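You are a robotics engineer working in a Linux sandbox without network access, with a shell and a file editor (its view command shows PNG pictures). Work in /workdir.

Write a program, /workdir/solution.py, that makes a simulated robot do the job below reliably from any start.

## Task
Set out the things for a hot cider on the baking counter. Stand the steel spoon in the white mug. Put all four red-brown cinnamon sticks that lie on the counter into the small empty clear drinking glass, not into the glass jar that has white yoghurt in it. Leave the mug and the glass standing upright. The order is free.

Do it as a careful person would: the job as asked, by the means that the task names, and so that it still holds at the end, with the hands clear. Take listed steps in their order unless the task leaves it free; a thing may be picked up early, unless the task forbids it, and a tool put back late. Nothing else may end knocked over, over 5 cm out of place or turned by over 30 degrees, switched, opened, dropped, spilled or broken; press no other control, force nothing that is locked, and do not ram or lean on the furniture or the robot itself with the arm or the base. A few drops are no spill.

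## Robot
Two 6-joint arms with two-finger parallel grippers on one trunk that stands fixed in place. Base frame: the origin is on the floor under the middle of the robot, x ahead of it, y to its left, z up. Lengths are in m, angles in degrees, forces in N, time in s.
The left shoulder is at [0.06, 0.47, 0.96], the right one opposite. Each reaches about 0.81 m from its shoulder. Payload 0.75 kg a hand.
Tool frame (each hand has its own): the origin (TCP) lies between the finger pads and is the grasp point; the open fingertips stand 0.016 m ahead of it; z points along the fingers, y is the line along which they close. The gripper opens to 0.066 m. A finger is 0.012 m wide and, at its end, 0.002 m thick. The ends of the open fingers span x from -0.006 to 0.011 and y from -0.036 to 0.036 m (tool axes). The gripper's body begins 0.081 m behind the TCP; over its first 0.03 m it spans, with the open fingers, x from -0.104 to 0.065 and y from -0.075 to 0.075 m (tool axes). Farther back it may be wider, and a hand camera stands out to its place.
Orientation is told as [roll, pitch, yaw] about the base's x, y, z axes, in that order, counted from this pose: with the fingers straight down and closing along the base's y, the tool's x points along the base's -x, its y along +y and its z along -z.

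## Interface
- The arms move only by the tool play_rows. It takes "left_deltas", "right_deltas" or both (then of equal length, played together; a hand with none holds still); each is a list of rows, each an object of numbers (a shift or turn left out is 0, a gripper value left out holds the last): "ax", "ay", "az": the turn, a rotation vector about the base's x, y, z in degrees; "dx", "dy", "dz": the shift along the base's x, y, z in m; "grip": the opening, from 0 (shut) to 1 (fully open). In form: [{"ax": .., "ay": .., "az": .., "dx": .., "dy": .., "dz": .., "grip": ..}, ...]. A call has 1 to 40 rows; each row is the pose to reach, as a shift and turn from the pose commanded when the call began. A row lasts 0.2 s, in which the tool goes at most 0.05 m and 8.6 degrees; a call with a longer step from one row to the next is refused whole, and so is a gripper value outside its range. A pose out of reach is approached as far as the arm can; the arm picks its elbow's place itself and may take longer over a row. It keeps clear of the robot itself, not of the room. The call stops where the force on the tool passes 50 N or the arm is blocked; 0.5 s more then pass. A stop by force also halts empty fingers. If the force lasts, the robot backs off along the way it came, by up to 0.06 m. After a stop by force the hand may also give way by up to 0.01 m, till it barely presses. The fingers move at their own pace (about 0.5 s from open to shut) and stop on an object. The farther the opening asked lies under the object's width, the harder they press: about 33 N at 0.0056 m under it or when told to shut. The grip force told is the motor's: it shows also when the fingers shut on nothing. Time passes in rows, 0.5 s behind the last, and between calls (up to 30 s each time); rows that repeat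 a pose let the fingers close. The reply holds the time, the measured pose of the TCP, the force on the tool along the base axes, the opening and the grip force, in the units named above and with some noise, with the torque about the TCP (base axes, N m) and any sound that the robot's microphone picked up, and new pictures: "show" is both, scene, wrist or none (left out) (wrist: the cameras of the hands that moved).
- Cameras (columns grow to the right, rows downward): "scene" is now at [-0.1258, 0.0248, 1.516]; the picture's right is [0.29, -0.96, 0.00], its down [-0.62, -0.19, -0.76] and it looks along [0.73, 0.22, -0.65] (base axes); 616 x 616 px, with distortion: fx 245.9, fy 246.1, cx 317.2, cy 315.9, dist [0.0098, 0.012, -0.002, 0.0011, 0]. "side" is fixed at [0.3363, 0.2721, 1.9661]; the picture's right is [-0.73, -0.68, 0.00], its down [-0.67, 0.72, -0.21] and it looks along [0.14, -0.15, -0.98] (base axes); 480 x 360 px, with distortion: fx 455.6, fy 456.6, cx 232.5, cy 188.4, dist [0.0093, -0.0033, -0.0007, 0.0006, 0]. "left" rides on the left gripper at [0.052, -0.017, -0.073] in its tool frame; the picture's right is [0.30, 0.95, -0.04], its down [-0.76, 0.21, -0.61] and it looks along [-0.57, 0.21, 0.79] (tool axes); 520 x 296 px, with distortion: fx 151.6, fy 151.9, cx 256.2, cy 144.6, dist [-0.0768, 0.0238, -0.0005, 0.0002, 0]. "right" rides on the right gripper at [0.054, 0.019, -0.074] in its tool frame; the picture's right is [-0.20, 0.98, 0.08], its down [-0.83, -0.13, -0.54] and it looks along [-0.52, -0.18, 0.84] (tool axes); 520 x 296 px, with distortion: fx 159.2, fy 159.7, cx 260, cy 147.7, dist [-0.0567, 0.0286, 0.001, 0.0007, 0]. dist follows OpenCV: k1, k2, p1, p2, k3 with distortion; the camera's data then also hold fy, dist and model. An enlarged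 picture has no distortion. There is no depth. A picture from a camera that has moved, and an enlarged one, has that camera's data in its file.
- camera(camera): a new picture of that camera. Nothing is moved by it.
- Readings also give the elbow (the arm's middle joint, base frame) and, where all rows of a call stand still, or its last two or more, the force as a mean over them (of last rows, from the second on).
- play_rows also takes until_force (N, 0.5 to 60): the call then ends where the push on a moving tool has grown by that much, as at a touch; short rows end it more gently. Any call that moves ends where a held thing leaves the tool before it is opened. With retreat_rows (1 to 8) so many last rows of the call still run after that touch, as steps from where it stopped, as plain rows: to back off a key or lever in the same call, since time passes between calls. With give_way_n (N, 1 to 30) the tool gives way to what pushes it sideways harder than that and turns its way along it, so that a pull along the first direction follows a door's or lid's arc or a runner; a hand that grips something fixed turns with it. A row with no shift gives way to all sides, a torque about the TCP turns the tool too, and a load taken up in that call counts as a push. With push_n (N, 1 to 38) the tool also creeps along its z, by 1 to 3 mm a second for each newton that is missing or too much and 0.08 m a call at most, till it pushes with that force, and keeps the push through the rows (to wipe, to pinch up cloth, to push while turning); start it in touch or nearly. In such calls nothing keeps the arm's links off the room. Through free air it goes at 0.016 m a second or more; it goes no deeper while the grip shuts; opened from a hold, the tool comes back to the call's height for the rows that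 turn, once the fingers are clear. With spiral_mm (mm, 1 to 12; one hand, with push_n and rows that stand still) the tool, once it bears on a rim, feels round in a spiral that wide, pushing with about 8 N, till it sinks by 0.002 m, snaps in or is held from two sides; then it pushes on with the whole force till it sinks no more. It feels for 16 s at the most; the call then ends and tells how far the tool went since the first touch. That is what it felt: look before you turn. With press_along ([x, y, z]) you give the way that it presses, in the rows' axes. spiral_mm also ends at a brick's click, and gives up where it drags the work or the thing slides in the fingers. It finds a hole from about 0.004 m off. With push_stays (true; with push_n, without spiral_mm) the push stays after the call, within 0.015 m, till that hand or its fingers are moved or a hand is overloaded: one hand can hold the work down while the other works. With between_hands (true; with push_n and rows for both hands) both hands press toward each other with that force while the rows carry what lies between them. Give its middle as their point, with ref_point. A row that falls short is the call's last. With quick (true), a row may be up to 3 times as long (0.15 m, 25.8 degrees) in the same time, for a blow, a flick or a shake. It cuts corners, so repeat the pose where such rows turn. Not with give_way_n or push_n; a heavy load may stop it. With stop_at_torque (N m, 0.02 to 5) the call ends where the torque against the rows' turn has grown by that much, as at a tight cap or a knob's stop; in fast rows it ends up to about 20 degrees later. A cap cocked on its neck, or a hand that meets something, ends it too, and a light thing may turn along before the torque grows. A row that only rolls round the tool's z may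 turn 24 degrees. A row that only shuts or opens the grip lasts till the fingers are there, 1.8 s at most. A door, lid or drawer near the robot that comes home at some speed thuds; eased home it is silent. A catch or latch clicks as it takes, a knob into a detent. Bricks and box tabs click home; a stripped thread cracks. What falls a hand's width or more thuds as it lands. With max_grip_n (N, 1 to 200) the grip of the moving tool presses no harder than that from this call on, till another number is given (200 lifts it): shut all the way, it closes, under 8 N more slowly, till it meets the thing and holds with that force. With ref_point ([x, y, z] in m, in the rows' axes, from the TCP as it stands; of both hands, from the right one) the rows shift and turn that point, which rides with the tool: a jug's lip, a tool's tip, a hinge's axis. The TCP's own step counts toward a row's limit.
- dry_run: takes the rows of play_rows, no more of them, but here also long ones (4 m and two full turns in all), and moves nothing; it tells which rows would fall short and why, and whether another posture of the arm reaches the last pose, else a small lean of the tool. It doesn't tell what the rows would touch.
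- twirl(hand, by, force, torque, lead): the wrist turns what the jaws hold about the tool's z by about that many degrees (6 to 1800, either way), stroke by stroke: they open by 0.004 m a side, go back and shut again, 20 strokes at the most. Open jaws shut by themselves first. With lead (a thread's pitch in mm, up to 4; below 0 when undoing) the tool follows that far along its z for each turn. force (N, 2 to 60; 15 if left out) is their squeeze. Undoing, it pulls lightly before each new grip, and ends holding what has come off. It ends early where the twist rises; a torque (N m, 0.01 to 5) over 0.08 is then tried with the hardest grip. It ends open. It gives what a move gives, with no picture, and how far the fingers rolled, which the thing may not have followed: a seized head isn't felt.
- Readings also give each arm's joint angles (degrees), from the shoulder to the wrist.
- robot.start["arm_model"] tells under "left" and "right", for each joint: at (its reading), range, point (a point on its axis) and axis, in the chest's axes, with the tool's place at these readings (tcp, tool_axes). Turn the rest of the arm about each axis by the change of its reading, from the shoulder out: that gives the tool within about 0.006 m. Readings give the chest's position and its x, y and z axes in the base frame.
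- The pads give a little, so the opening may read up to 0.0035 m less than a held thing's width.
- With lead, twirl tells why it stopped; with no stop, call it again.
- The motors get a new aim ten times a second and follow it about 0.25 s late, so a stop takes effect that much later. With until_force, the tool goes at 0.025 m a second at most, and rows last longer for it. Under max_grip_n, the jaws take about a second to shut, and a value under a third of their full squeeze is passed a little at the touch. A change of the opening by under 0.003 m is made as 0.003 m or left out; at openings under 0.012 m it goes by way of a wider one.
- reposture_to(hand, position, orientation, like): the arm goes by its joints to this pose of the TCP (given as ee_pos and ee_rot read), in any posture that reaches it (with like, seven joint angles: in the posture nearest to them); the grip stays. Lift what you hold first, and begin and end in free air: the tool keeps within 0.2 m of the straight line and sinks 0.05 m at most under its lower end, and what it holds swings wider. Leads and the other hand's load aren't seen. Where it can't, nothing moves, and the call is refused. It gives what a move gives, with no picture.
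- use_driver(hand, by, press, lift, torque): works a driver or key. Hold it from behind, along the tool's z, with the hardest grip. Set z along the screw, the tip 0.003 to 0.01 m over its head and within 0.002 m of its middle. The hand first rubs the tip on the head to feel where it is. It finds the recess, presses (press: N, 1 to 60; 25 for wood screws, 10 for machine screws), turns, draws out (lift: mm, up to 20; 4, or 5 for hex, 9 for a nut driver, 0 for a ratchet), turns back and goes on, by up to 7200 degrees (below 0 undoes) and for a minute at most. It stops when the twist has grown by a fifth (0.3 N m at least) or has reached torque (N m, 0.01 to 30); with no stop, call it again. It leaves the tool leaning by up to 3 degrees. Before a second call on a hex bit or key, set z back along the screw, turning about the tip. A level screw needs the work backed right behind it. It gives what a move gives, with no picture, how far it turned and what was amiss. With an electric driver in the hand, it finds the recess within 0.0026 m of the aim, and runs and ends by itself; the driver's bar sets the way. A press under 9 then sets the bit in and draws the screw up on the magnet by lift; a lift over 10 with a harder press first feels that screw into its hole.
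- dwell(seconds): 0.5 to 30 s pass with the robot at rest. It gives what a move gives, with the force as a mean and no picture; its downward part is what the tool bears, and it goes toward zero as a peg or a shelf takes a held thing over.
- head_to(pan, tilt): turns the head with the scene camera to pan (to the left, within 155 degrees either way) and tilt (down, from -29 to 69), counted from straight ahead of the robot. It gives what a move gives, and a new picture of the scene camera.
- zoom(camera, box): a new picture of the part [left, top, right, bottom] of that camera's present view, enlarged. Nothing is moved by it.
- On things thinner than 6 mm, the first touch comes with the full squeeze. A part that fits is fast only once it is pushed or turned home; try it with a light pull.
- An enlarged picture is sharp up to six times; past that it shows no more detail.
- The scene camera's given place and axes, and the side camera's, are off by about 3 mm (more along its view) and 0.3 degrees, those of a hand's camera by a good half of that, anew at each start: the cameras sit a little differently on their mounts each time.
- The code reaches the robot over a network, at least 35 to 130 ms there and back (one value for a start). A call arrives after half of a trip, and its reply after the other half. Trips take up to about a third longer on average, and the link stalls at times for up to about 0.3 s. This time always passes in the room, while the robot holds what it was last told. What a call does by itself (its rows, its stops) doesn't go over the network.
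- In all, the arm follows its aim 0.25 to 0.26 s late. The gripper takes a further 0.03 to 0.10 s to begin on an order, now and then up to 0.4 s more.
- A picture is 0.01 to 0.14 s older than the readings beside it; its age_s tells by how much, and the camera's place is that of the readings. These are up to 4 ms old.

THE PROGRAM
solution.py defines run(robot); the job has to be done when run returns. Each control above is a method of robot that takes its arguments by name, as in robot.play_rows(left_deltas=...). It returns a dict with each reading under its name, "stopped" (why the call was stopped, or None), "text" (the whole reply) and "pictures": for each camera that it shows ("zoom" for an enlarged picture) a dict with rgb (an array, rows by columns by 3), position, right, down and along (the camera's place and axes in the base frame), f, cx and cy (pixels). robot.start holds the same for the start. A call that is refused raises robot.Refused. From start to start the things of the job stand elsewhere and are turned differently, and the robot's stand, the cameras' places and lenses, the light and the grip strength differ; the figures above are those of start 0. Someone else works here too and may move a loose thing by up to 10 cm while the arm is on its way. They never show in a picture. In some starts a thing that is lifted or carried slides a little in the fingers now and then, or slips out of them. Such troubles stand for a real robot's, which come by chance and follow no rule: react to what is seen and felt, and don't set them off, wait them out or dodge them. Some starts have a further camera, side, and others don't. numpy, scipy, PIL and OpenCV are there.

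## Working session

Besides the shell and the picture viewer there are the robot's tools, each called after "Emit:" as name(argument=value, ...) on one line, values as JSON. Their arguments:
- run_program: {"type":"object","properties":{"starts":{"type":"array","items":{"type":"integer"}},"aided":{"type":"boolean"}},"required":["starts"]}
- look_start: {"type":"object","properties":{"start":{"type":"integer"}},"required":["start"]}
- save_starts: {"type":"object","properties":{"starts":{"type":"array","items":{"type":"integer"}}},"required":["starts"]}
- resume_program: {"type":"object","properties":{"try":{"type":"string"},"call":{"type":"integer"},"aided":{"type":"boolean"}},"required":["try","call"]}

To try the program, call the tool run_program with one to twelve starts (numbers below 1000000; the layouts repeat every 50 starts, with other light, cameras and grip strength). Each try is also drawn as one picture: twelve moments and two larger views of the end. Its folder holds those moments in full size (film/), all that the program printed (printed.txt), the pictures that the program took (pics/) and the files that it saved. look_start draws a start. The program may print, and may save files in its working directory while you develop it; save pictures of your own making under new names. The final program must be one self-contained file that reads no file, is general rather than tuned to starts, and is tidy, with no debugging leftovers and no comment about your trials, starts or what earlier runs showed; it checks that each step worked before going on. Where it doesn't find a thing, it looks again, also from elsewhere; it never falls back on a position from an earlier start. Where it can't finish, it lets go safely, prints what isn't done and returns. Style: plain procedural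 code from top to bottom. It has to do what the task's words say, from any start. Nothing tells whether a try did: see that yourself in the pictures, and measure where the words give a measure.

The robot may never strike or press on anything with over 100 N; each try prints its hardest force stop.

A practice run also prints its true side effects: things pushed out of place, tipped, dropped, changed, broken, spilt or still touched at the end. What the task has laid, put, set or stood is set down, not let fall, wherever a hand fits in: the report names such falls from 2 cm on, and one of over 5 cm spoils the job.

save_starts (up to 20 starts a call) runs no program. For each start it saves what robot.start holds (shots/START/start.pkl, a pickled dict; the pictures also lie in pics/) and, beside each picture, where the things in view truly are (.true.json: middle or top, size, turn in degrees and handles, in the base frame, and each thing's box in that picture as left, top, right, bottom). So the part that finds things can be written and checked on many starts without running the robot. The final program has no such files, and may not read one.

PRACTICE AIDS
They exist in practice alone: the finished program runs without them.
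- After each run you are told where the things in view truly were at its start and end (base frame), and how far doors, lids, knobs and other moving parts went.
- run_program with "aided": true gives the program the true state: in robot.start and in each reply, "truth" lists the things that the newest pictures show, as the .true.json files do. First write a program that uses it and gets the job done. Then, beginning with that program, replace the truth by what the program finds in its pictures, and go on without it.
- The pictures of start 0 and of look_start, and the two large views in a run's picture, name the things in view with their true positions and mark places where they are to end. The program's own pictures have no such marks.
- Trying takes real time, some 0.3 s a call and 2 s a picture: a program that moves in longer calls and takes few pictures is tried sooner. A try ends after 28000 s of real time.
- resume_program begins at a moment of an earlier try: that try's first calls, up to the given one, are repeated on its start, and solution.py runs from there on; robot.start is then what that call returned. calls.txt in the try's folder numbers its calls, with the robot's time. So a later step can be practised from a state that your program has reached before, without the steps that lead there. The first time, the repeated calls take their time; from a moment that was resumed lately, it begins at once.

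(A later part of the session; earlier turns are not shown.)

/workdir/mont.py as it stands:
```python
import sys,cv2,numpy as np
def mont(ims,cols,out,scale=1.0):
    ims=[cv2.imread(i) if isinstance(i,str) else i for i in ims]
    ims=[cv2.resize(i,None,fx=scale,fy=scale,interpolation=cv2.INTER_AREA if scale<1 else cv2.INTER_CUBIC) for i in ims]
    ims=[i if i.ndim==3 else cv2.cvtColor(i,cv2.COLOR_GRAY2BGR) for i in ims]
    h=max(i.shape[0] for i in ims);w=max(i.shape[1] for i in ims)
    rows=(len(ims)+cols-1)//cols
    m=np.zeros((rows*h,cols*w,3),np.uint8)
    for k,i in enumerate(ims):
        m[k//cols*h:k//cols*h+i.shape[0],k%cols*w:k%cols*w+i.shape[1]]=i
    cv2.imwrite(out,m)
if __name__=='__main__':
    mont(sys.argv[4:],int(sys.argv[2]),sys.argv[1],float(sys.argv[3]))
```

Emit:
run_program(starts=[40,41,42,43,44,45,46,47,48,49])

```text
start 40: the program ran to its end; ended at 290 s after 197 calls; force stops 0; side effects: none; picture: runs/023_start40/film.png
truly, at the start (base frame, m): spoon middle [0.431, -0.33, 0.909], turned 100.0 degrees; mug middle [0.61, -0.155, 0.953], turned 50.0 degrees; cinnamon stick middle [0.42, -0.065, 0.911], turned -110.0 degrees; glass middle [0.646, 0.041, 0.952], turned 143.0 degrees; cinnamon stick middle [0.424, 0.016, 0.911], turned 49.0 degrees; cinnamon stick middle [0.489, 0.171, 0.911], turned 127.0 degrees; cinnamon stick middle [0.483, -0.057, 0.911], turned -44.0 degrees; pastry brush middle [0.478, 0.313, 0.911], turned -58.0 degrees; apple ring middle [0.559, -0.289, 0.923], turned 77.0 degrees; apple ring middle [0.541, -0.367, 0.923], turned 77.0 degrees; apple board middle [0.541, -0.367, 0.912], turned -103.0 degrees; flour bowl middle [0.625, 0.428, 0.931], turned 33.0 degrees; rice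 bowl middle [0.629, 0.564, 0.936], turned 37.0 degrees; yoghurt maker dial middle [0.708, -0.189, 1.078], turned to 0.0 degrees (shut 0.0, open 90.0); apple ring middle [0.523, -0.444, 0.923], turned 77.0 degrees
truly, at the end (base frame, m): spoon middle [0.62, -0.173, 0.987], turned 170.0 degrees; mug middle [0.609, -0.156, 0.953], turned 50.0 degrees; cinnamon stick middle [0.635, 0.033, 0.951], turned 63.0 degrees; glass middle [0.646, 0.041, 0.952], turned 143.0 degrees; cinnamon stick middle [0.645, 0.03, 0.951], turned -16.0 degrees; cinnamon stick middle [0.644, 0.06, 0.952], turned 173.0 degrees; cinnamon stick middle [0.644, 0.044, 0.948], turned -18.0 degrees; crispbread box middle [0.52, -0.601, 0.968], turned 180.0 degrees; apple ring middle [0.523, -0.444, 0.923], turned 77.0 degrees; pastry brush middle [0.478, 0.313, 0.911], turned -58.0 degrees; apple ring middle [0.541, -0.367, 0.923], turned 77.0 degrees; apple board middle [0.541, -0.367, 0.912], turned -103.0 degrees; fruit dryer dial middle [0.656, -0.628, 1.108], turned to 0.0 degrees (shut 0.0, open 90.0)
truly, parts that move: yoghurt maker dial turns from 0 (shut) to 90 (open) degrees: 0 at the start, 0 to 0 on the way, 0 at the end; fruit dryer dial turns from 0 (shut) to 90 (open) degrees: 0 at the start, 0 to 0 on the way, 0 at the end; blender dial turns from 0 (shut) to 70 (open) degrees: 0 at the start, 0 to 0 on the way, 0 at the end; top pan drawer slides from 0 (shut) to 418 (open) mm: 0 at the start, 0 to 0 on the way, 0 at the end; blender whisk turns from 0 (shut) to 360 (open) degrees: -0 at the start, -0 to -0 on the way, -0 at the end; yoghurt maker door turns from 0 (shut) to 110 (open) degrees: 0 at the start, 0 to 0 on the way, 0 at the end; grain mill crank turns from 0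 (shut) to 360 (open) degrees: 0 at the start, 0 to 0 on the way, 0 at the end

start 41: the program ran to its end; ended at 300 s after 199 calls; force stops 0; side effects: none; picture: runs/023_start41/film.png
truly, at the start (base frame, m): spoon middle [0.481, -0.385, 0.898], turned 107.0 degrees; mug middle [0.674, -0.252, 0.945], turned -91.0 degrees; cinnamon stick middle [0.444, -0.146, 0.899], turned 75.0 degrees; glass middle [0.594, 0.009, 0.936], turned -10.0 degrees; cinnamon stick middle [0.522, -0.164, 0.899], turned 36.0 degrees; cinnamon stick middle [0.514, 0.12, 0.899], turned 26.0 degrees; cinnamon stick middle [0.553, -0.288, 0.899], turned 161.0 degrees; rice bowl middle [0.591, 0.538, 0.925], turned 60.0 degrees; pastry brush middle [0.526, 0.305, 0.9], turned -72.0 degrees; flour bowl middle [0.644, 0.378, 0.92], turned 93.0 degrees; apple ring middle [0.578, -0.4, 0.91], turned 97.0 degrees
truly, at the end (base frame, m): spoon middle [0.692, -0.238, 0.977], turned 178.0 degrees; mug middle [0.674, -0.252, 0.945], turned -91.0 degrees; cinnamon stick middle [0.585, 0.02, 0.936], turned -162.0 degrees; glass middle [0.594, 0.009, 0.936], turned -10.0 degrees; cinnamon stick middle [0.606, 0.001, 0.936], turned -162.0 degrees; cinnamon stick middle [0.595, 0.01, 0.932], turned -150.0 degrees; cinnamon stick middle [0.599, 0.024, 0.936], turned 85.0 degrees; peaches tin middle [0.526, -0.664, 0.949], turned -67.0 degrees
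truly, parts that move: blender dial turns from 0 (shut) to 70 (open) degrees: 0 at the start, 0 to 0 on the way, 0 at the end; blender whisk turns from 0 (shut) to 360 (open) degrees: -0 at the start, -0 to -0 on the way, -0 at the end; top pan drawer slides from 0 (shut) to 418 (open) mm: 25.2 at the start, 25.2 to 25.2 on the way, 25.2 at the end; yoghurt maker dial turns from 0 (shut) to 90 (open) degrees: 0 at the start, 0 to 0 on the way, 0 at the end; yoghurt maker door turns from 0 (shut) to 110 (open) degrees: 0 at the start, 0 to 0 on the way, 0 at the end

start 42: the program ran to its end; ended at 438 s after 278 calls; force stops 0; side effects: none; picture: runs/023_start42/film.png
truly, at the start (base frame, m): spoon middle [0.361, -0.134, 0.896], turned -97.0 degrees; mug middle [0.513, -0.092, 0.944], turned -8.0 degrees; cinnamon stick middle [0.441, 0.091, 0.897], turned 25.0 degrees; glass middle [0.59, 0.083, 0.939], turned 56.0 degrees; cinnamon stick middle [0.439, 0.198, 0.897], turned 36.0 degrees; cinnamon stick middle [0.352, 0.232, 0.897], turned 135.0 degrees; cinnamon stick middle [0.442, -0.005, 0.897], turned 39.0 degrees; fruit dryer dial middle [0.579, -0.497, 1.095], turned to 0.0 degrees (shut 0.0, open 90.0); apple ring middle [0.44, -0.381, 0.908], turned 64.0 degrees; apple ring middle [0.474, -0.31, 0.908], turned 64.0 degrees; apple board middle [0.474, -0.31, 0.898], turned -116.0 degrees; fruit dryer door middle [0.58, -0.592, 0.981], turned to 0.0 degrees (shut 0.0, open 110.0); pastry brush middle [0.365, 0.413, 0.897], turned -92.0 degrees; oil dish middle [0.454, 0.382, 0.91], turned 85.0 degrees; apple ring middle [0.508, -0.239, 0.908], turned 64.0 degrees; sea salt box middle [0.608, 0.32, 0.963], turned -119.0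 degrees
truly, at the end (base frame, m): spoon middle [0.509, -0.075, 0.977], turned -142.0 degrees; mug middle [0.514, -0.092, 0.944], turned -8.0 degrees; cinnamon stick middle [0.598, 0.097, 0.937], turned -108.0 degrees; glass middle [0.59, 0.083, 0.939], turned 56.0 degrees; cinnamon stick middle [0.588, 0.084, 0.933], turned -35.0 degrees; cinnamon stick middle [0.578, 0.071, 0.937], turned 2.0 degrees; cinnamon stick middle [0.608, 0.087, 0.937], turned 75.0 degrees; fruit dryer dial middle [0.579, -0.497, 1.095], turned to 0.0 degrees (shut 0.0, open 90.0); pastry brush middle [0.365, 0.413, 0.897], turned -92.0 degrees; apple ring middle [0.44, -0.381, 0.908], turned 64.0 degrees; oil dish middle [0.454, 0.382, 0.91], turned 85.0 degrees; apple ring middle [0.474, -0.31, 0.908], turned 64.0 degrees; fruit dryer door middle [0.58, -0.592, 0.981], turned to 0.0 degrees (shut 0.0, open 110.0); apple board middle [0.474, -0.31, 0.898], turned -116.0 degrees; flour bowl middle [0.569, 0.551, 0.917], turned 109.0 degrees
truly, parts that move: fruit dryer dial turns from 0 (shut) to 90 (open) degrees: 0 at the start, 0 to 0 on the way, 0 at the end; fruit dryer door turns from 0 (shut) to 110 (open) degrees: 0 at the start, 0 to 0 on the way, 0 at the end; blender dial turns from 0 (shut) to 70 (open) degrees: 0 at the start, 0 to 0 on the way, 0 at the end; blender whisk turns from 0 (shut) to 360 (open) degrees: -0 at the start, -0 to -0 on the way, -0 at the end; top pan drawer slides from 0 (shut) to 418 (open) mm: 0 at the start, 0 to 0 on the way, 0 at the end; yoghurt maker dial turns from 0 (shut) to 90 (open) degrees: 0 at the start, 0 to 0 on the way, 0 at the end; yoghurt maker door turns from 0 (shut) to 110 (open) degrees: 0 at the start, 0 to 0 on the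 way, 0 at the end

start 43: the program ran to its end; ended at 338 s after 225 calls; force stops 0; side effects: none; picture: runs/023_start43/film.png
truly, at the start (base frame, m): spoon middle [0.383, -0.299, 0.906], turned -94.0 degrees; mug middle [0.599, -0.108, 0.95], turned -165.0 degrees; cinnamon stick middle [0.37, 0.011, 0.907], turned -96.0 degrees; glass middle [0.538, 0.177, 0.945], turned -75.0 degrees; cinnamon stick middle [0.452, 0.019, 0.907], turned 114.0 degrees; cinnamon stick middle [0.419, 0.208, 0.907], turned -57.0 degrees; cinnamon stick middle [0.39, -0.139, 0.907], turned -180.0 degrees; apple ring middle [0.468, -0.417, 0.919], turned 61.0 degrees; fruit dryer dial middle [0.581, -0.588, 1.105], turned to 0.0 degrees (shut 0.0, open 90.0); apple ring middle [0.504, -0.353, 0.919], turned 61.0 degrees; apple board middle [0.504, -0.353, 0.909], turned -119.0 degrees; apple ring middle [0.54, -0.289, 0.919], turned 61.0 degrees; fruit dryer door middle [0.577, -0.683, 0.991], turned to 0.0 degrees (shut 0.0, open 110.0); starter jar middle [0.617, -0.387, 0.942], turned -56.0 degrees; pastry brush middle [0.442, 0.364, 0.907], turned -83.0 degrees
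truly, at the end (base frame, m): spoon middle [0.631, -0.095, 0.979], turned -148.0 degrees; mug middle [0.599, -0.108, 0.95], turned -165.0 degrees; cinnamon stick middle [0.529, 0.166, 0.946], turned -5.0 degrees; glass middle [0.538, 0.177, 0.945], turned -75.0 degrees; cinnamon stick middle [0.525, 0.184, 0.946], turned -163.0 degrees; cinnamon stick middle [0.551, 0.173, 0.946], turned -23.0 degrees; cinnamon stick middle [0.537, 0.19, 0.946], turned -18.0 degrees; fruit dryer dial middle [0.581, -0.588, 1.105], turned to 0.0 degrees (shut 0.0, open 90.0); apple ring middle [0.468, -0.417, 0.919], turned 61.0 degrees; pastry brush middle [0.442, 0.364, 0.907], turned -83.0 degrees; apple ring middle [0.504, -0.353, 0.919], turned 61.0 degrees; apple board middle [0.504, -0.353, 0.909], turned -119.0 degrees; flour bowl middle [0.57, 0.517, 0.928], turned 128.0 degrees
truly, parts that move: fruit dryer dial turns from 0 (shut) to 90 (open) degrees: 0 at the start, 0 to 0 on the way, 0 at the end; fruit dryer door turns from 0 (shut) to 110 (open) degrees: 0 at the start, 0 to 0 on the way, 0 at the end; blender dial turns from 0 (shut) to 70 (open) degrees: 0 at the start, 0 to 0 on the way, 0 at the end; top pan drawer slides from 0 (shut) to 418 (open) mm: 0 at the start, 0 to 0 on the way, 0 at the end; yoghurt maker dial turns from 0 (shut) to 90 (open) degrees: 0 at the start, 0 to 0 on the way, 0 at the end; yoghurt maker door turns from 0 (shut) to 110 (open) degrees: 0 at the start, 0 to 0 on the way, 0 at the end; grain mill crank turns from 0 (shut) to 360 (open) degrees: 0 at the start, 0 to 0 on the way, 0 at the end; blender whisk turns from 0 (shut) to 360 (open) degrees: -0 at the start, -0 to -0 on the way, -0 at the end

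start 44: the program ran to its end; ended at 478 s after 287 calls; force stops 0; side effects: none; picture: runs/023_start44/film.png
truly, at the start (base frame, m): spoon middle [0.36, -0.234, 0.911], turned 90.0 degrees; mug middle [0.42, -0.061, 0.957], turned 148.0 degrees; cinnamon stick middle [0.407, 0.085, 0.913], turned 158.0 degrees; glass middle [0.575, -0.211, 0.955], turned -11.0 degrees; cinnamon stick middle [0.424, 0.197, 0.913], turned 155.0 degrees; cinnamon stick middle [0.319, 0.074, 0.913], turned -92.0 degrees; cinnamon stick middle [0.433, -0.179, 0.913], turned -128.0 degrees; flour bowl middle [0.441, 0.472, 0.933], turned 35.0 degrees; pastry brush middle [0.36, 0.357, 0.913], turned -86.0 degrees; oil dish middle [0.45, 0.349, 0.924], turned 127.0 degrees; rice bowl middle [0.48, 0.605, 0.938], turned 104.0 degrees; yoghurt maker dial middle [0.627, -0.143, 1.08], turned to 0.0 degrees (shut 0.0, open 90.0); apple ring middle [0.472, -0.326, 0.923], turned 93.0 degrees; sugar bowl middle [0.43, 0.784, 0.938], turned 94.0 degrees; kitchen scale tare button middle [0.574, 0.67, 0.926], slid to -0.0 (shut 0.0, open 0.002); grain mill crank middle [0.702, 0.384, 1.029], turned to 0.0 degrees (shut 0.0, open 360.0)
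truly, at the end (base frame, m): spoon middle [0.452, -0.068, 0.986], turned -169.0 degrees; mug middle [0.421, -0.061, 0.957], turned 148.0 degrees; cinnamon stick middle [0.567, -0.227, 0.955], turned -10.0 degrees; glass middle [0.575, -0.211, 0.955], turned -11.0 degrees; cinnamon stick middle [0.584, -0.197, 0.955], turned 11.0 degrees; cinnamon stick middle [0.588, -0.218, 0.955], turned -40.0 degrees; cinnamon stick middle [0.573, -0.209, 0.955], turned -12.0 degrees; flour bowl middle [0.441, 0.472, 0.933], turned 35.0 degrees; pastry brush middle [0.36, 0.357, 0.913], turned -86.0 degrees; apple ring middle [0.476, -0.407, 0.923], turned 93.0 degrees; apple ring middle [0.481, -0.488, 0.923], turned 93.0 degrees; oil dish middle [0.45, 0.349, 0.924], turned 127.0 degrees; apple board middle [0.476, -0.407, 0.913], turned -87.0 degrees; rice bowl middle [0.48, 0.605, 0.938], turned 104.0 degrees; apple ring middle [0.472, -0.326, 0.923], turned 93.0 degrees; fruit dryer dial middle [0.616, -0.586, 1.11], turned to 0.0 degrees (shut 0.0, open 90.0)
truly, parts that move: yoghurt maker dial turns from 0 (shut) to 90 (open) degrees: 0 at the start, 0 to 0 on the way, 0 at the end; kitchen scale tare button slides from 0 (shut) to 2 (open) mm: -0 at the start, -0 to -0 on the way, -0 at the end; grain mill crank turns from 0 (shut) to 360 (open) degrees: 0 at the start, 0 to 0 on the way, 0 at the end; yoghurt maker door turns from 0 (shut) to 110 (open) degrees: 0 at the start, 0 to 0 on the way, 0 at the end; fruit dryer dial turns from 0 (shut) to 90 (open) degrees: 0 at the start, 0 to 0 on the way, 0 at the end; blender dial turns from 0 (shut) to 70 (open) degrees: 0 at the start, 0 to 0 on the way, 0 at the end; blender whisk turns from 0 (shut) to 360 (open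) degrees: -0 at the start, -0 to -0 on the way, -0 at the end; top pan drawer slides from 0 (shut) to 418 (open) mm: 0 at the start, 0 to 0 on the way, 0 at the end

start 45: the program ran to its end; ended at 358 s after 222 calls; force stops 0; side effects: none; picture: runs/023_start45/film.png
truly, at the start (base frame, m): spoon middle [0.358, -0.121, 0.909], turned -91.0 degrees; mug middle [0.537, -0.057, 0.954], turned -1.0 degrees; cinnamon stick middle [0.364, 0.159, 0.91], turned 56.0 degrees; glass middle [0.546, 0.064, 0.952], turned -103.0 degrees; cinnamon stick middle [0.41, 0.133, 0.91], turned -96.0 degrees; cinnamon stick middle [0.399, 0.322, 0.91], turned -92.0 degrees; cinnamon stick middle [0.425, 0.009, 0.91], turned 97.0 degrees; fruit dryer dial middle [0.558, -0.479, 1.108], turned to 0.0 degrees (shut 0.0, open 90.0); apple ring middle [0.414, -0.348, 0.922], turned 74.0 degrees; fruit dryer door middle [0.554, -0.574, 0.994], turned to 0.0 degrees (shut 0.0, open 110.0); apple ring middle [0.436, -0.272, 0.922], turned 74.0 degrees; apple board middle [0.436, -0.272, 0.912], turned -106.0 degrees; apple ring middle [0.457, -0.196, 0.922], turned 74.0 degrees; top dryer tray middle [0.68, -0.578, 1.032], slid to 0.0 (shut 0.0, open 0.16); fruit dryer middle [0.69, -0.579, 1.025], turned -94.0 degrees; starter jar middle [0.628, -0.31, 0.945], turned -125.0 degrees
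truly, at the end (base frame, m): spoon middle [0.542, -0.058, 0.992], turned 177.0 degrees; mug middle [0.537, -0.057, 0.954], turned -1.0 degrees; cinnamon stick middle [0.554, 0.072, 0.952], turned -104.0 degrees; glass middle [0.546, 0.064, 0.952], turned -103.0 degrees; cinnamon stick middle [0.553, 0.056, 0.951], turned -144.0 degrees; cinnamon stick middle [0.532, 0.061, 0.952], turned -151.0 degrees; cinnamon stick middle [0.538, 0.072, 0.952], turned -83.0 degrees; fruit dryer dial middle [0.558, -0.479, 1.108], turned to 0.0 degrees (shut 0.0, open 90.0); apple ring middle [0.414, -0.348, 0.922], turned 74.0 degrees; pastry brush middle [0.449, 0.511, 0.91], turned -104.0 degrees; fruit dryer door middle [0.554, -0.574, 0.994], turned to 0.0 degrees (shut 0.0, open 110.0); lemonade bottle middle [0.564, 0.367, 1.01], turned -110.0 degrees; apple ring middle [0.436, -0.272, 0.922], turned 74.0 degrees; apple board middle [0.436, -0.272, 0.912], turned -106.0 degrees
truly, parts that move: fruit dryer dial turns from 0 (shut) to 90 (open) degrees: 0 at the start, 0 to 0 on the way, 0 at the end; fruit dryer door turns from 0 (shut) to 110 (open) degrees: 0 at the start, 0 to 0 on the way, 0 at the end; top dryer tray slides from 0 (shut) to 160 (open) mm: 0 at the start, 0 to 0 on the way, 0 at the end; blender dial turns from 0 (shut) to 70 (open) degrees: 0 at the start, 0 to 0 on the way, 0 at the end; top pan drawer slides from 0 (shut) to 418 (open) mm: 0 at the start, 0 to 0 on the way, 0 at the end; yoghurt maker dial turns from 0 (shut) to 90 (open) degrees: 0 at the start, 0 to 0 on the way, 0 at the end; yoghurt maker door turns from 0 (shut) to 110 (open) degrees: 0 at the start, 0 to 0 on the way, 0 at the end; blender whisk turns from 0 (shut) to 360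 (open) degrees: -0 at the start, -0 to -0 on the way, -0 at the end

start 46: the program ran to its end; ended at 323 s after 213 calls; force stops 0; side effects: none; picture: runs/023_start46/film.png
truly, at the start (base frame, m): spoon middle [0.422, -0.234, 0.913], turned 102.0 degrees; mug middle [0.617, -0.129, 0.958], turned 94.0 degrees; cinnamon stick middle [0.41, -0.077, 0.914], turned 142.0 degrees; glass middle [0.525, 0.128, 0.952], turned 39.0 degrees; cinnamon stick middle [0.483, 0.024, 0.914], turned -31.0 degrees; cinnamon stick middle [0.412, 0.118, 0.914], turned -72.0 degrees; cinnamon stick middle [0.467, -0.037, 0.914], turned -173.0 degrees; pastry brush middle [0.388, 0.386, 0.914], turned -87.0 degrees; flour bowl middle [0.454, 0.558, 0.934], turned 120.0 degrees; oil dish middle [0.538, 0.339, 0.926], turned 145.0 degrees; rice bowl middle [0.522, 0.662, 0.939], turned 105.0 degrees; apple ring middle [0.552, -0.283, 0.924], turned 73.0 degrees; yoghurt maker dial middle [0.675, -0.089, 1.082], turned to 0.0 degrees (shut 0.0, open 90.0); apple ring middle [0.531, -0.35, 0.924], turned 73.0 degrees
truly, at the end (base frame, m): spoon middle [0.636, -0.14, 0.995], turned -144.0 degrees; mug middle [0.616, -0.129, 0.958], turned 93.0 degrees; cinnamon stick middle [0.539, 0.135, 0.954], turned -28.0 degrees; glass middle [0.525, 0.128, 0.952], turned 39.0 degrees; cinnamon stick middle [0.516, 0.131, 0.954], turned 179.0 degrees; cinnamon stick middle [0.528, 0.137, 0.954], turned 161.0 degrees; cinnamon stick middle [0.531, 0.118, 0.953], turned -3.0 degrees; pastry brush middle [0.388, 0.386, 0.914], turned -87.0 degrees; flour bowl middle [0.454, 0.558, 0.934], turned 120.0 degrees; apple ring middle [0.511, -0.416, 0.924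], turned 73.0 degrees; apple ring middle [0.531, -0.35, 0.924], turned 73.0 degrees; oil dish middle [0.538, 0.339, 0.926], turned 145.0 degrees; apple board middle [0.531, -0.35, 0.914], turned -107.0 degrees; fruit dryer dial middle [0.661, -0.531, 1.112], turned to 0.0 degrees (shut 0.0, open 90.0); rice bowl middle [0.522, 0.662, 0.939], turned 105.0 degrees
truly, parts that move: yoghurt maker dial turns from 0 (shut) to 90 (open) degrees: 0 at the start, 0 to 0 on the way, 0 at the end; fruit dryer dial turns from 0 (shut) to 90 (open) degrees: 0 at the start, 0 to 0 on the way, 0 at the end; yoghurt maker door turns from 0 (shut) to 110 (open) degrees: 0 at the start, 0 to 0 on the way, 0 at the end; top pan drawer slides from 0 (shut) to 418 (open) mm: 0 at the start, 0 to 0 on the way, 0 at the end; blender dial turns from 0 (shut) to 70 (open) degrees: 0 at the start, 0 to 0 on the way, 0 at the end; blender whisk turns from 0 (shut) to 360 (open) degrees: -0 at the start, -0 to -0 on the way, -0 at the end

start 47: the program ran to its end; ended at 314 s after 204 calls; force stops 0; side effects: none; picture: runs/023_start47/film.png
truly, at the start (base frame, m): spoon middle [0.413, -0.168, 0.897], turned -112.0 degrees; mug middle [0.502, 0.11, 0.941], turned -130.0 degrees; cinnamon stick middle [0.381, 0.001, 0.898], turned -70.0 degrees; glass middle [0.562, -0.05, 0.939], turned -42.0 degrees; cinnamon stick middle [0.403, 0.14, 0.898], turned -106.0 degrees; cinnamon stick middle [0.516, 0.265, 0.898], turned -163.0 degrees; cinnamon stick middle [0.451, -0.013, 0.898], turned 60.0 degrees; apple ring middle [0.505, -0.25, 0.909], turned 86.0 degrees; apple ring middle [0.5, -0.325, 0.909], turned 86.0 degrees; apple board middle [0.5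, -0.325, 0.899], turned -94.0 degrees; yoghurt maker dial middle [0.681, -0.093, 1.066], turned to 0.0 degrees (shut 0.0, open 90.0)
truly, at the end (base frame, m): spoon middle [0.522, 0.142, 0.971], turned -128.0 degrees; mug middle [0.502, 0.11, 0.941], turned -130.0 degrees; cinnamon stick middle [0.558, -0.052, 0.936], turned -102.0 degrees; glass middle [0.562, -0.05, 0.939], turned -42.0 degrees; cinnamon stick middle [0.568, -0.038, 0.939], turned 145.0 degrees; cinnamon stick middle [0.568, -0.059, 0.939], turned -83.0 degrees; cinnamon stick middle [0.545, -0.051, 0.939], turned 159.0 degrees; fruit dryer dial middle [0.606, -0.529, 1.096], turned to 0.0 degrees (shut 0.0, open 90.0); pastry brush middle [0.491, 0.428, 0.899], turned -104.0 degrees; apple ring middle [0.495, -0.399, 0.909], turned 86.0 degrees; apple ring middle [0.5, -0.325, 0.909], turned 86.0 degrees; apple board middle [0.5, -0.325, 0.899], turned -94.0 degrees; fruit dryer door middle [0.603, -0.624, 0.982], turned to 0.0 degrees (shut 0.0, open 110.0)
truly, parts that move: yoghurt maker dial turns from 0 (shut) to 90 (open) degrees: 0 at the start, 0 to 0 on the way, 0 at the end; fruit dryer dial turns from 0 (shut) to 90 (open) degrees: 0 at the start, 0 to 0 on the way, 0 at the end; yoghurt maker door turns from 0 (shut) to 110 (open) degrees: 0 at the start, 0 to 0 on the way, 0 at the end; top pan drawer slides from 0 (shut) to 418 (open) mm: 0 at the start, 0 to 0 on the way, 0 at the end; blender dial turns from 0 (shut) to 70 (open) degrees: 0 at the start, 0 to 0 on the way, 0 at the end; blender whisk turns from 0 (shut) to 360 (open) degrees: -0 at the start, -0 to -0 on the way, -0 at the end; fruit dryer door turns from 0 (shut) to 110 (open) degrees: 0 at the start, 0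 to 0 on the way, 0 at the end

start 48: the program ran to its end; ended at 327 s after 213 calls; force stops 0; side effects: none; picture: runs/023_start48/film.png
truly, at the start (base frame, m): spoon middle [0.352, -0.289, 0.911], turned 90.0 degrees; mug middle [0.552, -0.034, 0.96], turned -171.0 degrees; cinnamon stick middle [0.327, -0.038, 0.912], turned -175.0 degrees; glass middle [0.529, 0.05, 0.956], turned 62.0 degrees; cinnamon stick middle [0.416, 0.141, 0.912], turned 95.0 degrees; cinnamon stick middle [0.329, 0.275, 0.912], turned 161.0 degrees; cinnamon stick middle [0.442, 0.042, 0.912], turned 2.0 degrees; lemonade bottle middle [0.437, -0.559, 1.012], turned 99.0 degrees; pastry brush middle [0.36, 0.402, 0.912], turned -108.0 degrees; flour bowl middle [0.445, 0.571, 0.932], turned 59.0 degrees; oil dish middle [0.469, 0.42, 0.924], turned 65.0 degrees; fruit dryer dial middle [0.591, -0.531, 1.11], turned to 0.0 degrees (shut 0.0, open 90.0); rice bowl middle [0.422, 0.694, 0.937], turned 144.0 degrees; apple ring middle [0.546, -0.393, 0.922], turned 106.0 degrees; apple ring middle [0.524, -0.319, 0.922], turned 106.0 degrees; apple board middle [0.524, -0.319, 0.913], turned -74.0 degrees
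truly, at the end (base frame, m): spoon middle [0.591, -0.023, 0.992], turned -168.0 degrees; mug middle [0.551, -0.034, 0.96], turned -171.0 degrees; cinnamon stick middle [0.535, 0.035, 0.951], turned 79.0 degrees; glass middle [0.529, 0.05, 0.956], turned 62.0 degrees; cinnamon stick middle [0.517, 0.046, 0.951], turned 153.0 degrees; cinnamon stick middle [0.542, 0.061, 0.951], turned 81.0 degrees; cinnamon stick middle [0.528, 0.052, 0.947], turned -27.0 degrees; lemonade bottle middle [0.437, -0.559, 1.012], turned 99.0 degrees; pastry brush middle [0.36, 0.402, 0.912], turned -108.0 degrees; fruit dryer dial middle [0.591, -0.531, 1.11], turned to 0.0 degrees (shut 0.0, open 90.0); flour bowl middle [0.445, 0.571, 0.932], turned 59.0 degrees; oil dish middle [0.469, 0.42, 0.924], turned 65.0 degrees; rice bowl middle [0.422, 0.694, 0.937], turned 144.0 degrees; apple ring middle [0.546, -0.393, 0.922], turned 106.0 degrees; apple ring middle [0.524, -0.319, 0.922], turned 106.0 degrees; apple board middle [0.524, -0.319, 0.913], turned -74.0 degrees
truly, parts that move: fruit dryer dial turns from 0 (shut) to 90 (open) degrees: 0 at the start, 0 to 0 on the way, 0 at the end; fruit dryer door turns from 0 (shut) to 110 (open) degrees: 0 at the start, 0 to 0 on the way, 0 at the end; blender dial turns from 0 (shut) to 70 (open) degrees: 0 at the start, 0 to 0 on the way, 0 at the end; yoghurt maker dial turns from 0 (shut) to 90 (open) degrees: 0 at the start, 0 to 0 on the way, 0 at the end; yoghurt maker door turns from 0 (shut) to 110 (open) degrees: 0 at the start, 0 to 0 on the way, 0 at the end; top pan drawer slides from 0 (shut) to 418 (open) mm: 0 at the start, 0 to 0 on the way, 0 at the end; blender whisk turns from 0 (shut) to 360 (open) degrees: -0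 at the start, -0 to -0 on the way, -0 at the end

start 49: the program ran to its end; ended at 312 s after 213 calls; force stops 0; side effects: none; picture: runs/023_start49/film.png
truly, at the start (base frame, m): spoon middle [0.384, -0.175, 0.909], turned 82.0 degrees; mug middle [0.532, -0.079, 0.957], turned -7.0 degrees; cinnamon stick middle [0.348, 0.122, 0.909], turned 164.0 degrees; glass middle [0.546, 0.039, 0.95], turned -163.0 degrees; cinnamon stick middle [0.411, 0.084, 0.909], turned 104.0 degrees; cinnamon stick middle [0.33, 0.252, 0.909], turned -20.0 degrees; cinnamon stick middle [0.436, -0.048, 0.909], turned -80.0 degrees; apple ring middle [0.417, -0.391, 0.921], turned 64.0 degrees; apple ring middle [0.45, -0.322, 0.921], turned 64.0 degrees; apple board middle [0.45, -0.322, 0.91], turned -116.0 degrees; fruit dryer dial middle [0.617, -0.522, 1.107], turned to 0.0 degrees (shut 0.0, open 90.0); apple ring middle [0.483, -0.253, 0.921], turned 64.0 degrees; fruit dryer door middle [0.624, -0.617, 0.993], turned to 0.0 degrees (shut 0.0, open 110.0); pastry brush middle [0.411, 0.393, 0.91], turned -46.0 degrees; yoghurt maker dial middle [0.644, -0.081, 1.077], turned to 0.0 degrees (shut 0.0, open 90.0)
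truly, at the end (base frame, m): spoon middle [0.537, -0.065, 0.99], turned -155.0 degrees; mug middle [0.536, -0.079, 0.957], turned -8.0 degrees; cinnamon stick middle [0.534, 0.038, 0.946], turned -164.0 degrees; glass middle [0.546, 0.039, 0.95], turned -163.0 degrees; cinnamon stick middle [0.541, 0.024, 0.946], turned 171.0 degrees; cinnamon stick middle [0.552, 0.045, 0.946], turned 103.0 degrees; cinnamon stick middle [0.539, 0.051, 0.946], turned 19.0 degrees; apple ring middle [0.417, -0.391, 0.921], turned 64.0 degrees; pastry brush middle [0.411, 0.393, 0.91], turned -46.0 degrees; fruit dryer dial middle [0.617, -0.522, 1.107], turned to 0.0 degrees (shut 0.0, open 90.0); apple ring middle [0.45, -0.322, 0.921], turned 64.0 degrees; apple board middle [0.45, -0.322, 0.91], turned -116.0 degrees; flour bowl middle [0.502, 0.601, 0.93], turned 118.0 degrees; oil dish middle [0.555, 0.401, 0.924], turned 114.0 degrees; apple ring middle [0.483, -0.253, 0.921], turned 64.0 degrees; rice bowl middle [0.467, 0.724, 0.935], turned 116.0 degrees
truly, parts that move: fruit dryer dial turns from 0 (shut) to 90 (open) degrees: 0 at the start, 0 to 0 on the way, 0 at the end; fruit dryer door turns from 0 (shut) to 110 (open) degrees: 0 at the start, 0 to 0 on the way, 0 at the end; yoghurt maker dial turns from 0 (shut) to 90 (open) degrees: 0 at the start, 0 to 0 on the way, 0 at the end; blender dial turns from 0 (shut) to 70 (open) degrees: 0 at the start, 0 to 0 on the way, 0 at the end; top pan drawer slides from 0 (shut) to 418 (open) mm: 0 at the start, 0 to 0 on the way, 0 at the end; blender whisk turns from 0 (shut) to 360 (open) degrees: -0 at the start, -0 to -0 on the way, -0 at the end; yoghurt maker door turns from 0 (shut) to 110 (open) degrees: 0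 at the start, 0 to 0 on the way, 0 at the end
```

```bash
cd /workdir; for s in 40 41 42 43 44 45 46 47 48 49; do echo "$s: $(cat runs/023_start$s/printed.txt)"; done; python3 -c "
import glob,cv2
from mont import mont
ims=[]
for s in range(40,50):
    for f in sorted(glob.glob(f'runs/023_start{s}/pics/*_zoom.png'))[-2:]:
        i=cv2.imread(f)[40:560,90:530].copy(); cv2.putText(i,str(s),(10,40),0,1.3,(255,255,255),3); ims.append(i)
mont(ims,8,'/tmp/a.png',0.5)
p='runs/022_start39/pics/'
mont([p+n+'.png' for n in ('220_zoom','221_zoom','230_right','240_zoom','241_zoom','250_right')],3,'/tmp/b.png',0.7)
"; md5sum solution.py runs/023_start40/solution.py
```

```text
40: 
41: 
42: 
43: 
44: 
45: 
46: 
47: 
48: 
49: 
8ae68fc93a136582c4a92a7ff2e81451  solution.py
8ae68fc93a136582c4a92a7ff2e81451  runs/023_start40/solution.py
```

View /tmp/a.png

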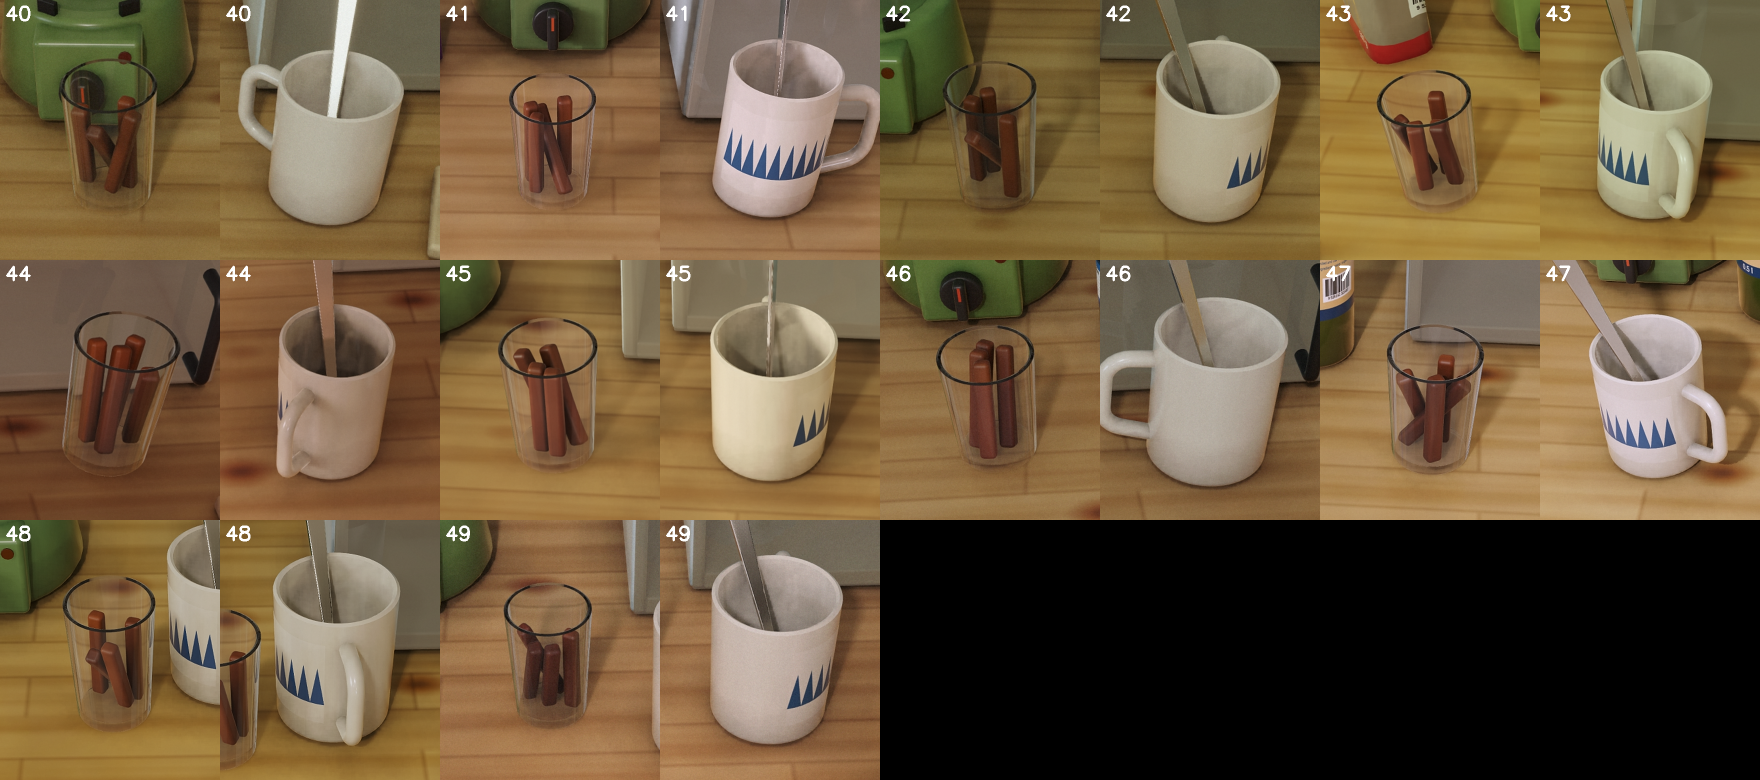

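View /tmp/b.png

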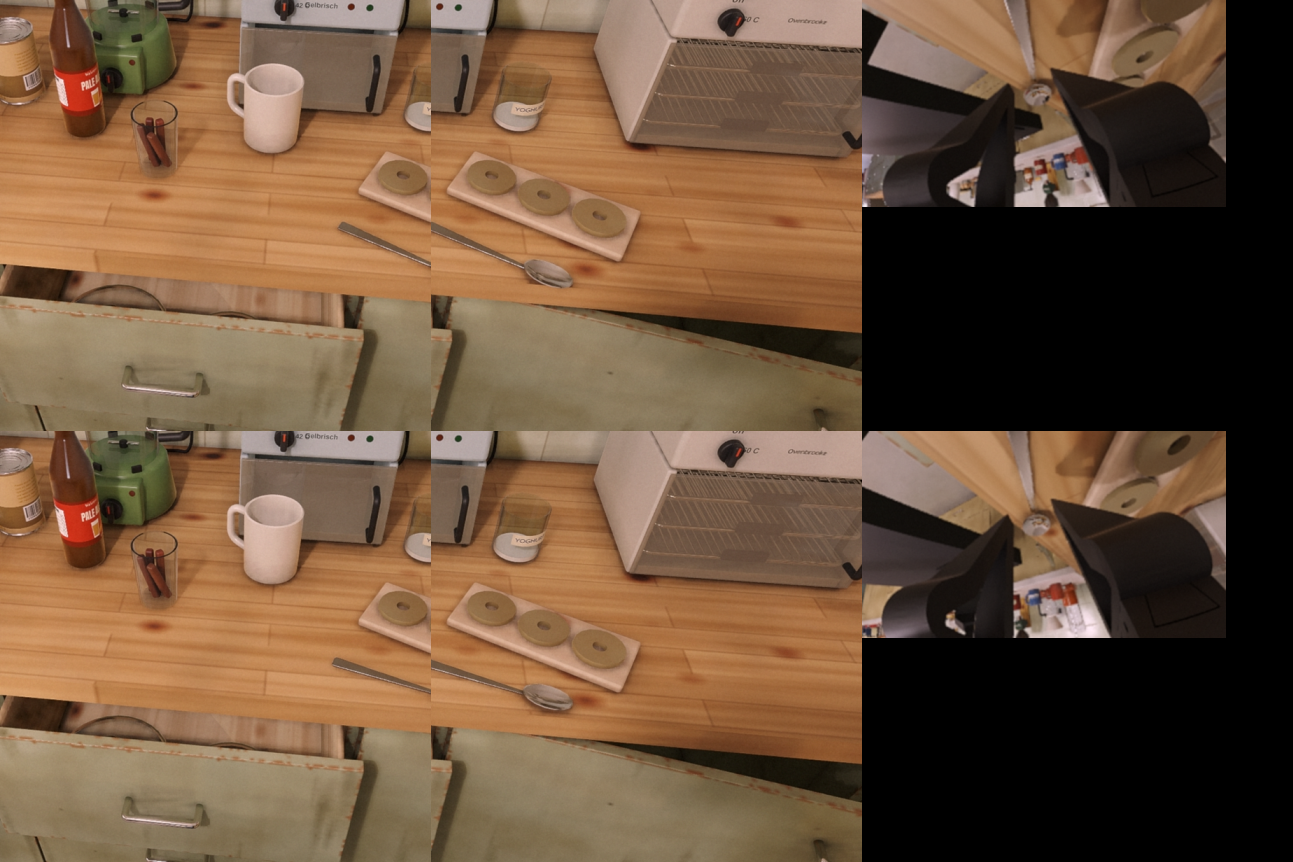

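```bash
cd /workdir; python3 -m py_compile solution.py && echo ok; grep -nE "open\(|imwrite|pickle|truth|np\.(load|save)|debug|trial|TODO|sleep" solution.py; grep -n "^import\|^from\|print(" solution.py; cmp solution.py runs/023_start49/solution.py && echo same
```

```text
ok
2:import cv2
3:import numpy as np
4:from scipy import ndimage
5:from scipy.spatial.transform import Rotation as Rot
1035:    print("The glass or the mug is not to be seen standing on the counter.")
1077:            print("A move was cut short:", NOW["stopped"])
1293:        print("A step was refused:", refusal)
1358:        print(f"Not done: {left['stick']} of the cinnamon sticks not seen to be in the glass.")
1360:        print("Not done: the spoon not seen to be in the mug.")
1376:        print("A step was refused:", refusal)
same
```

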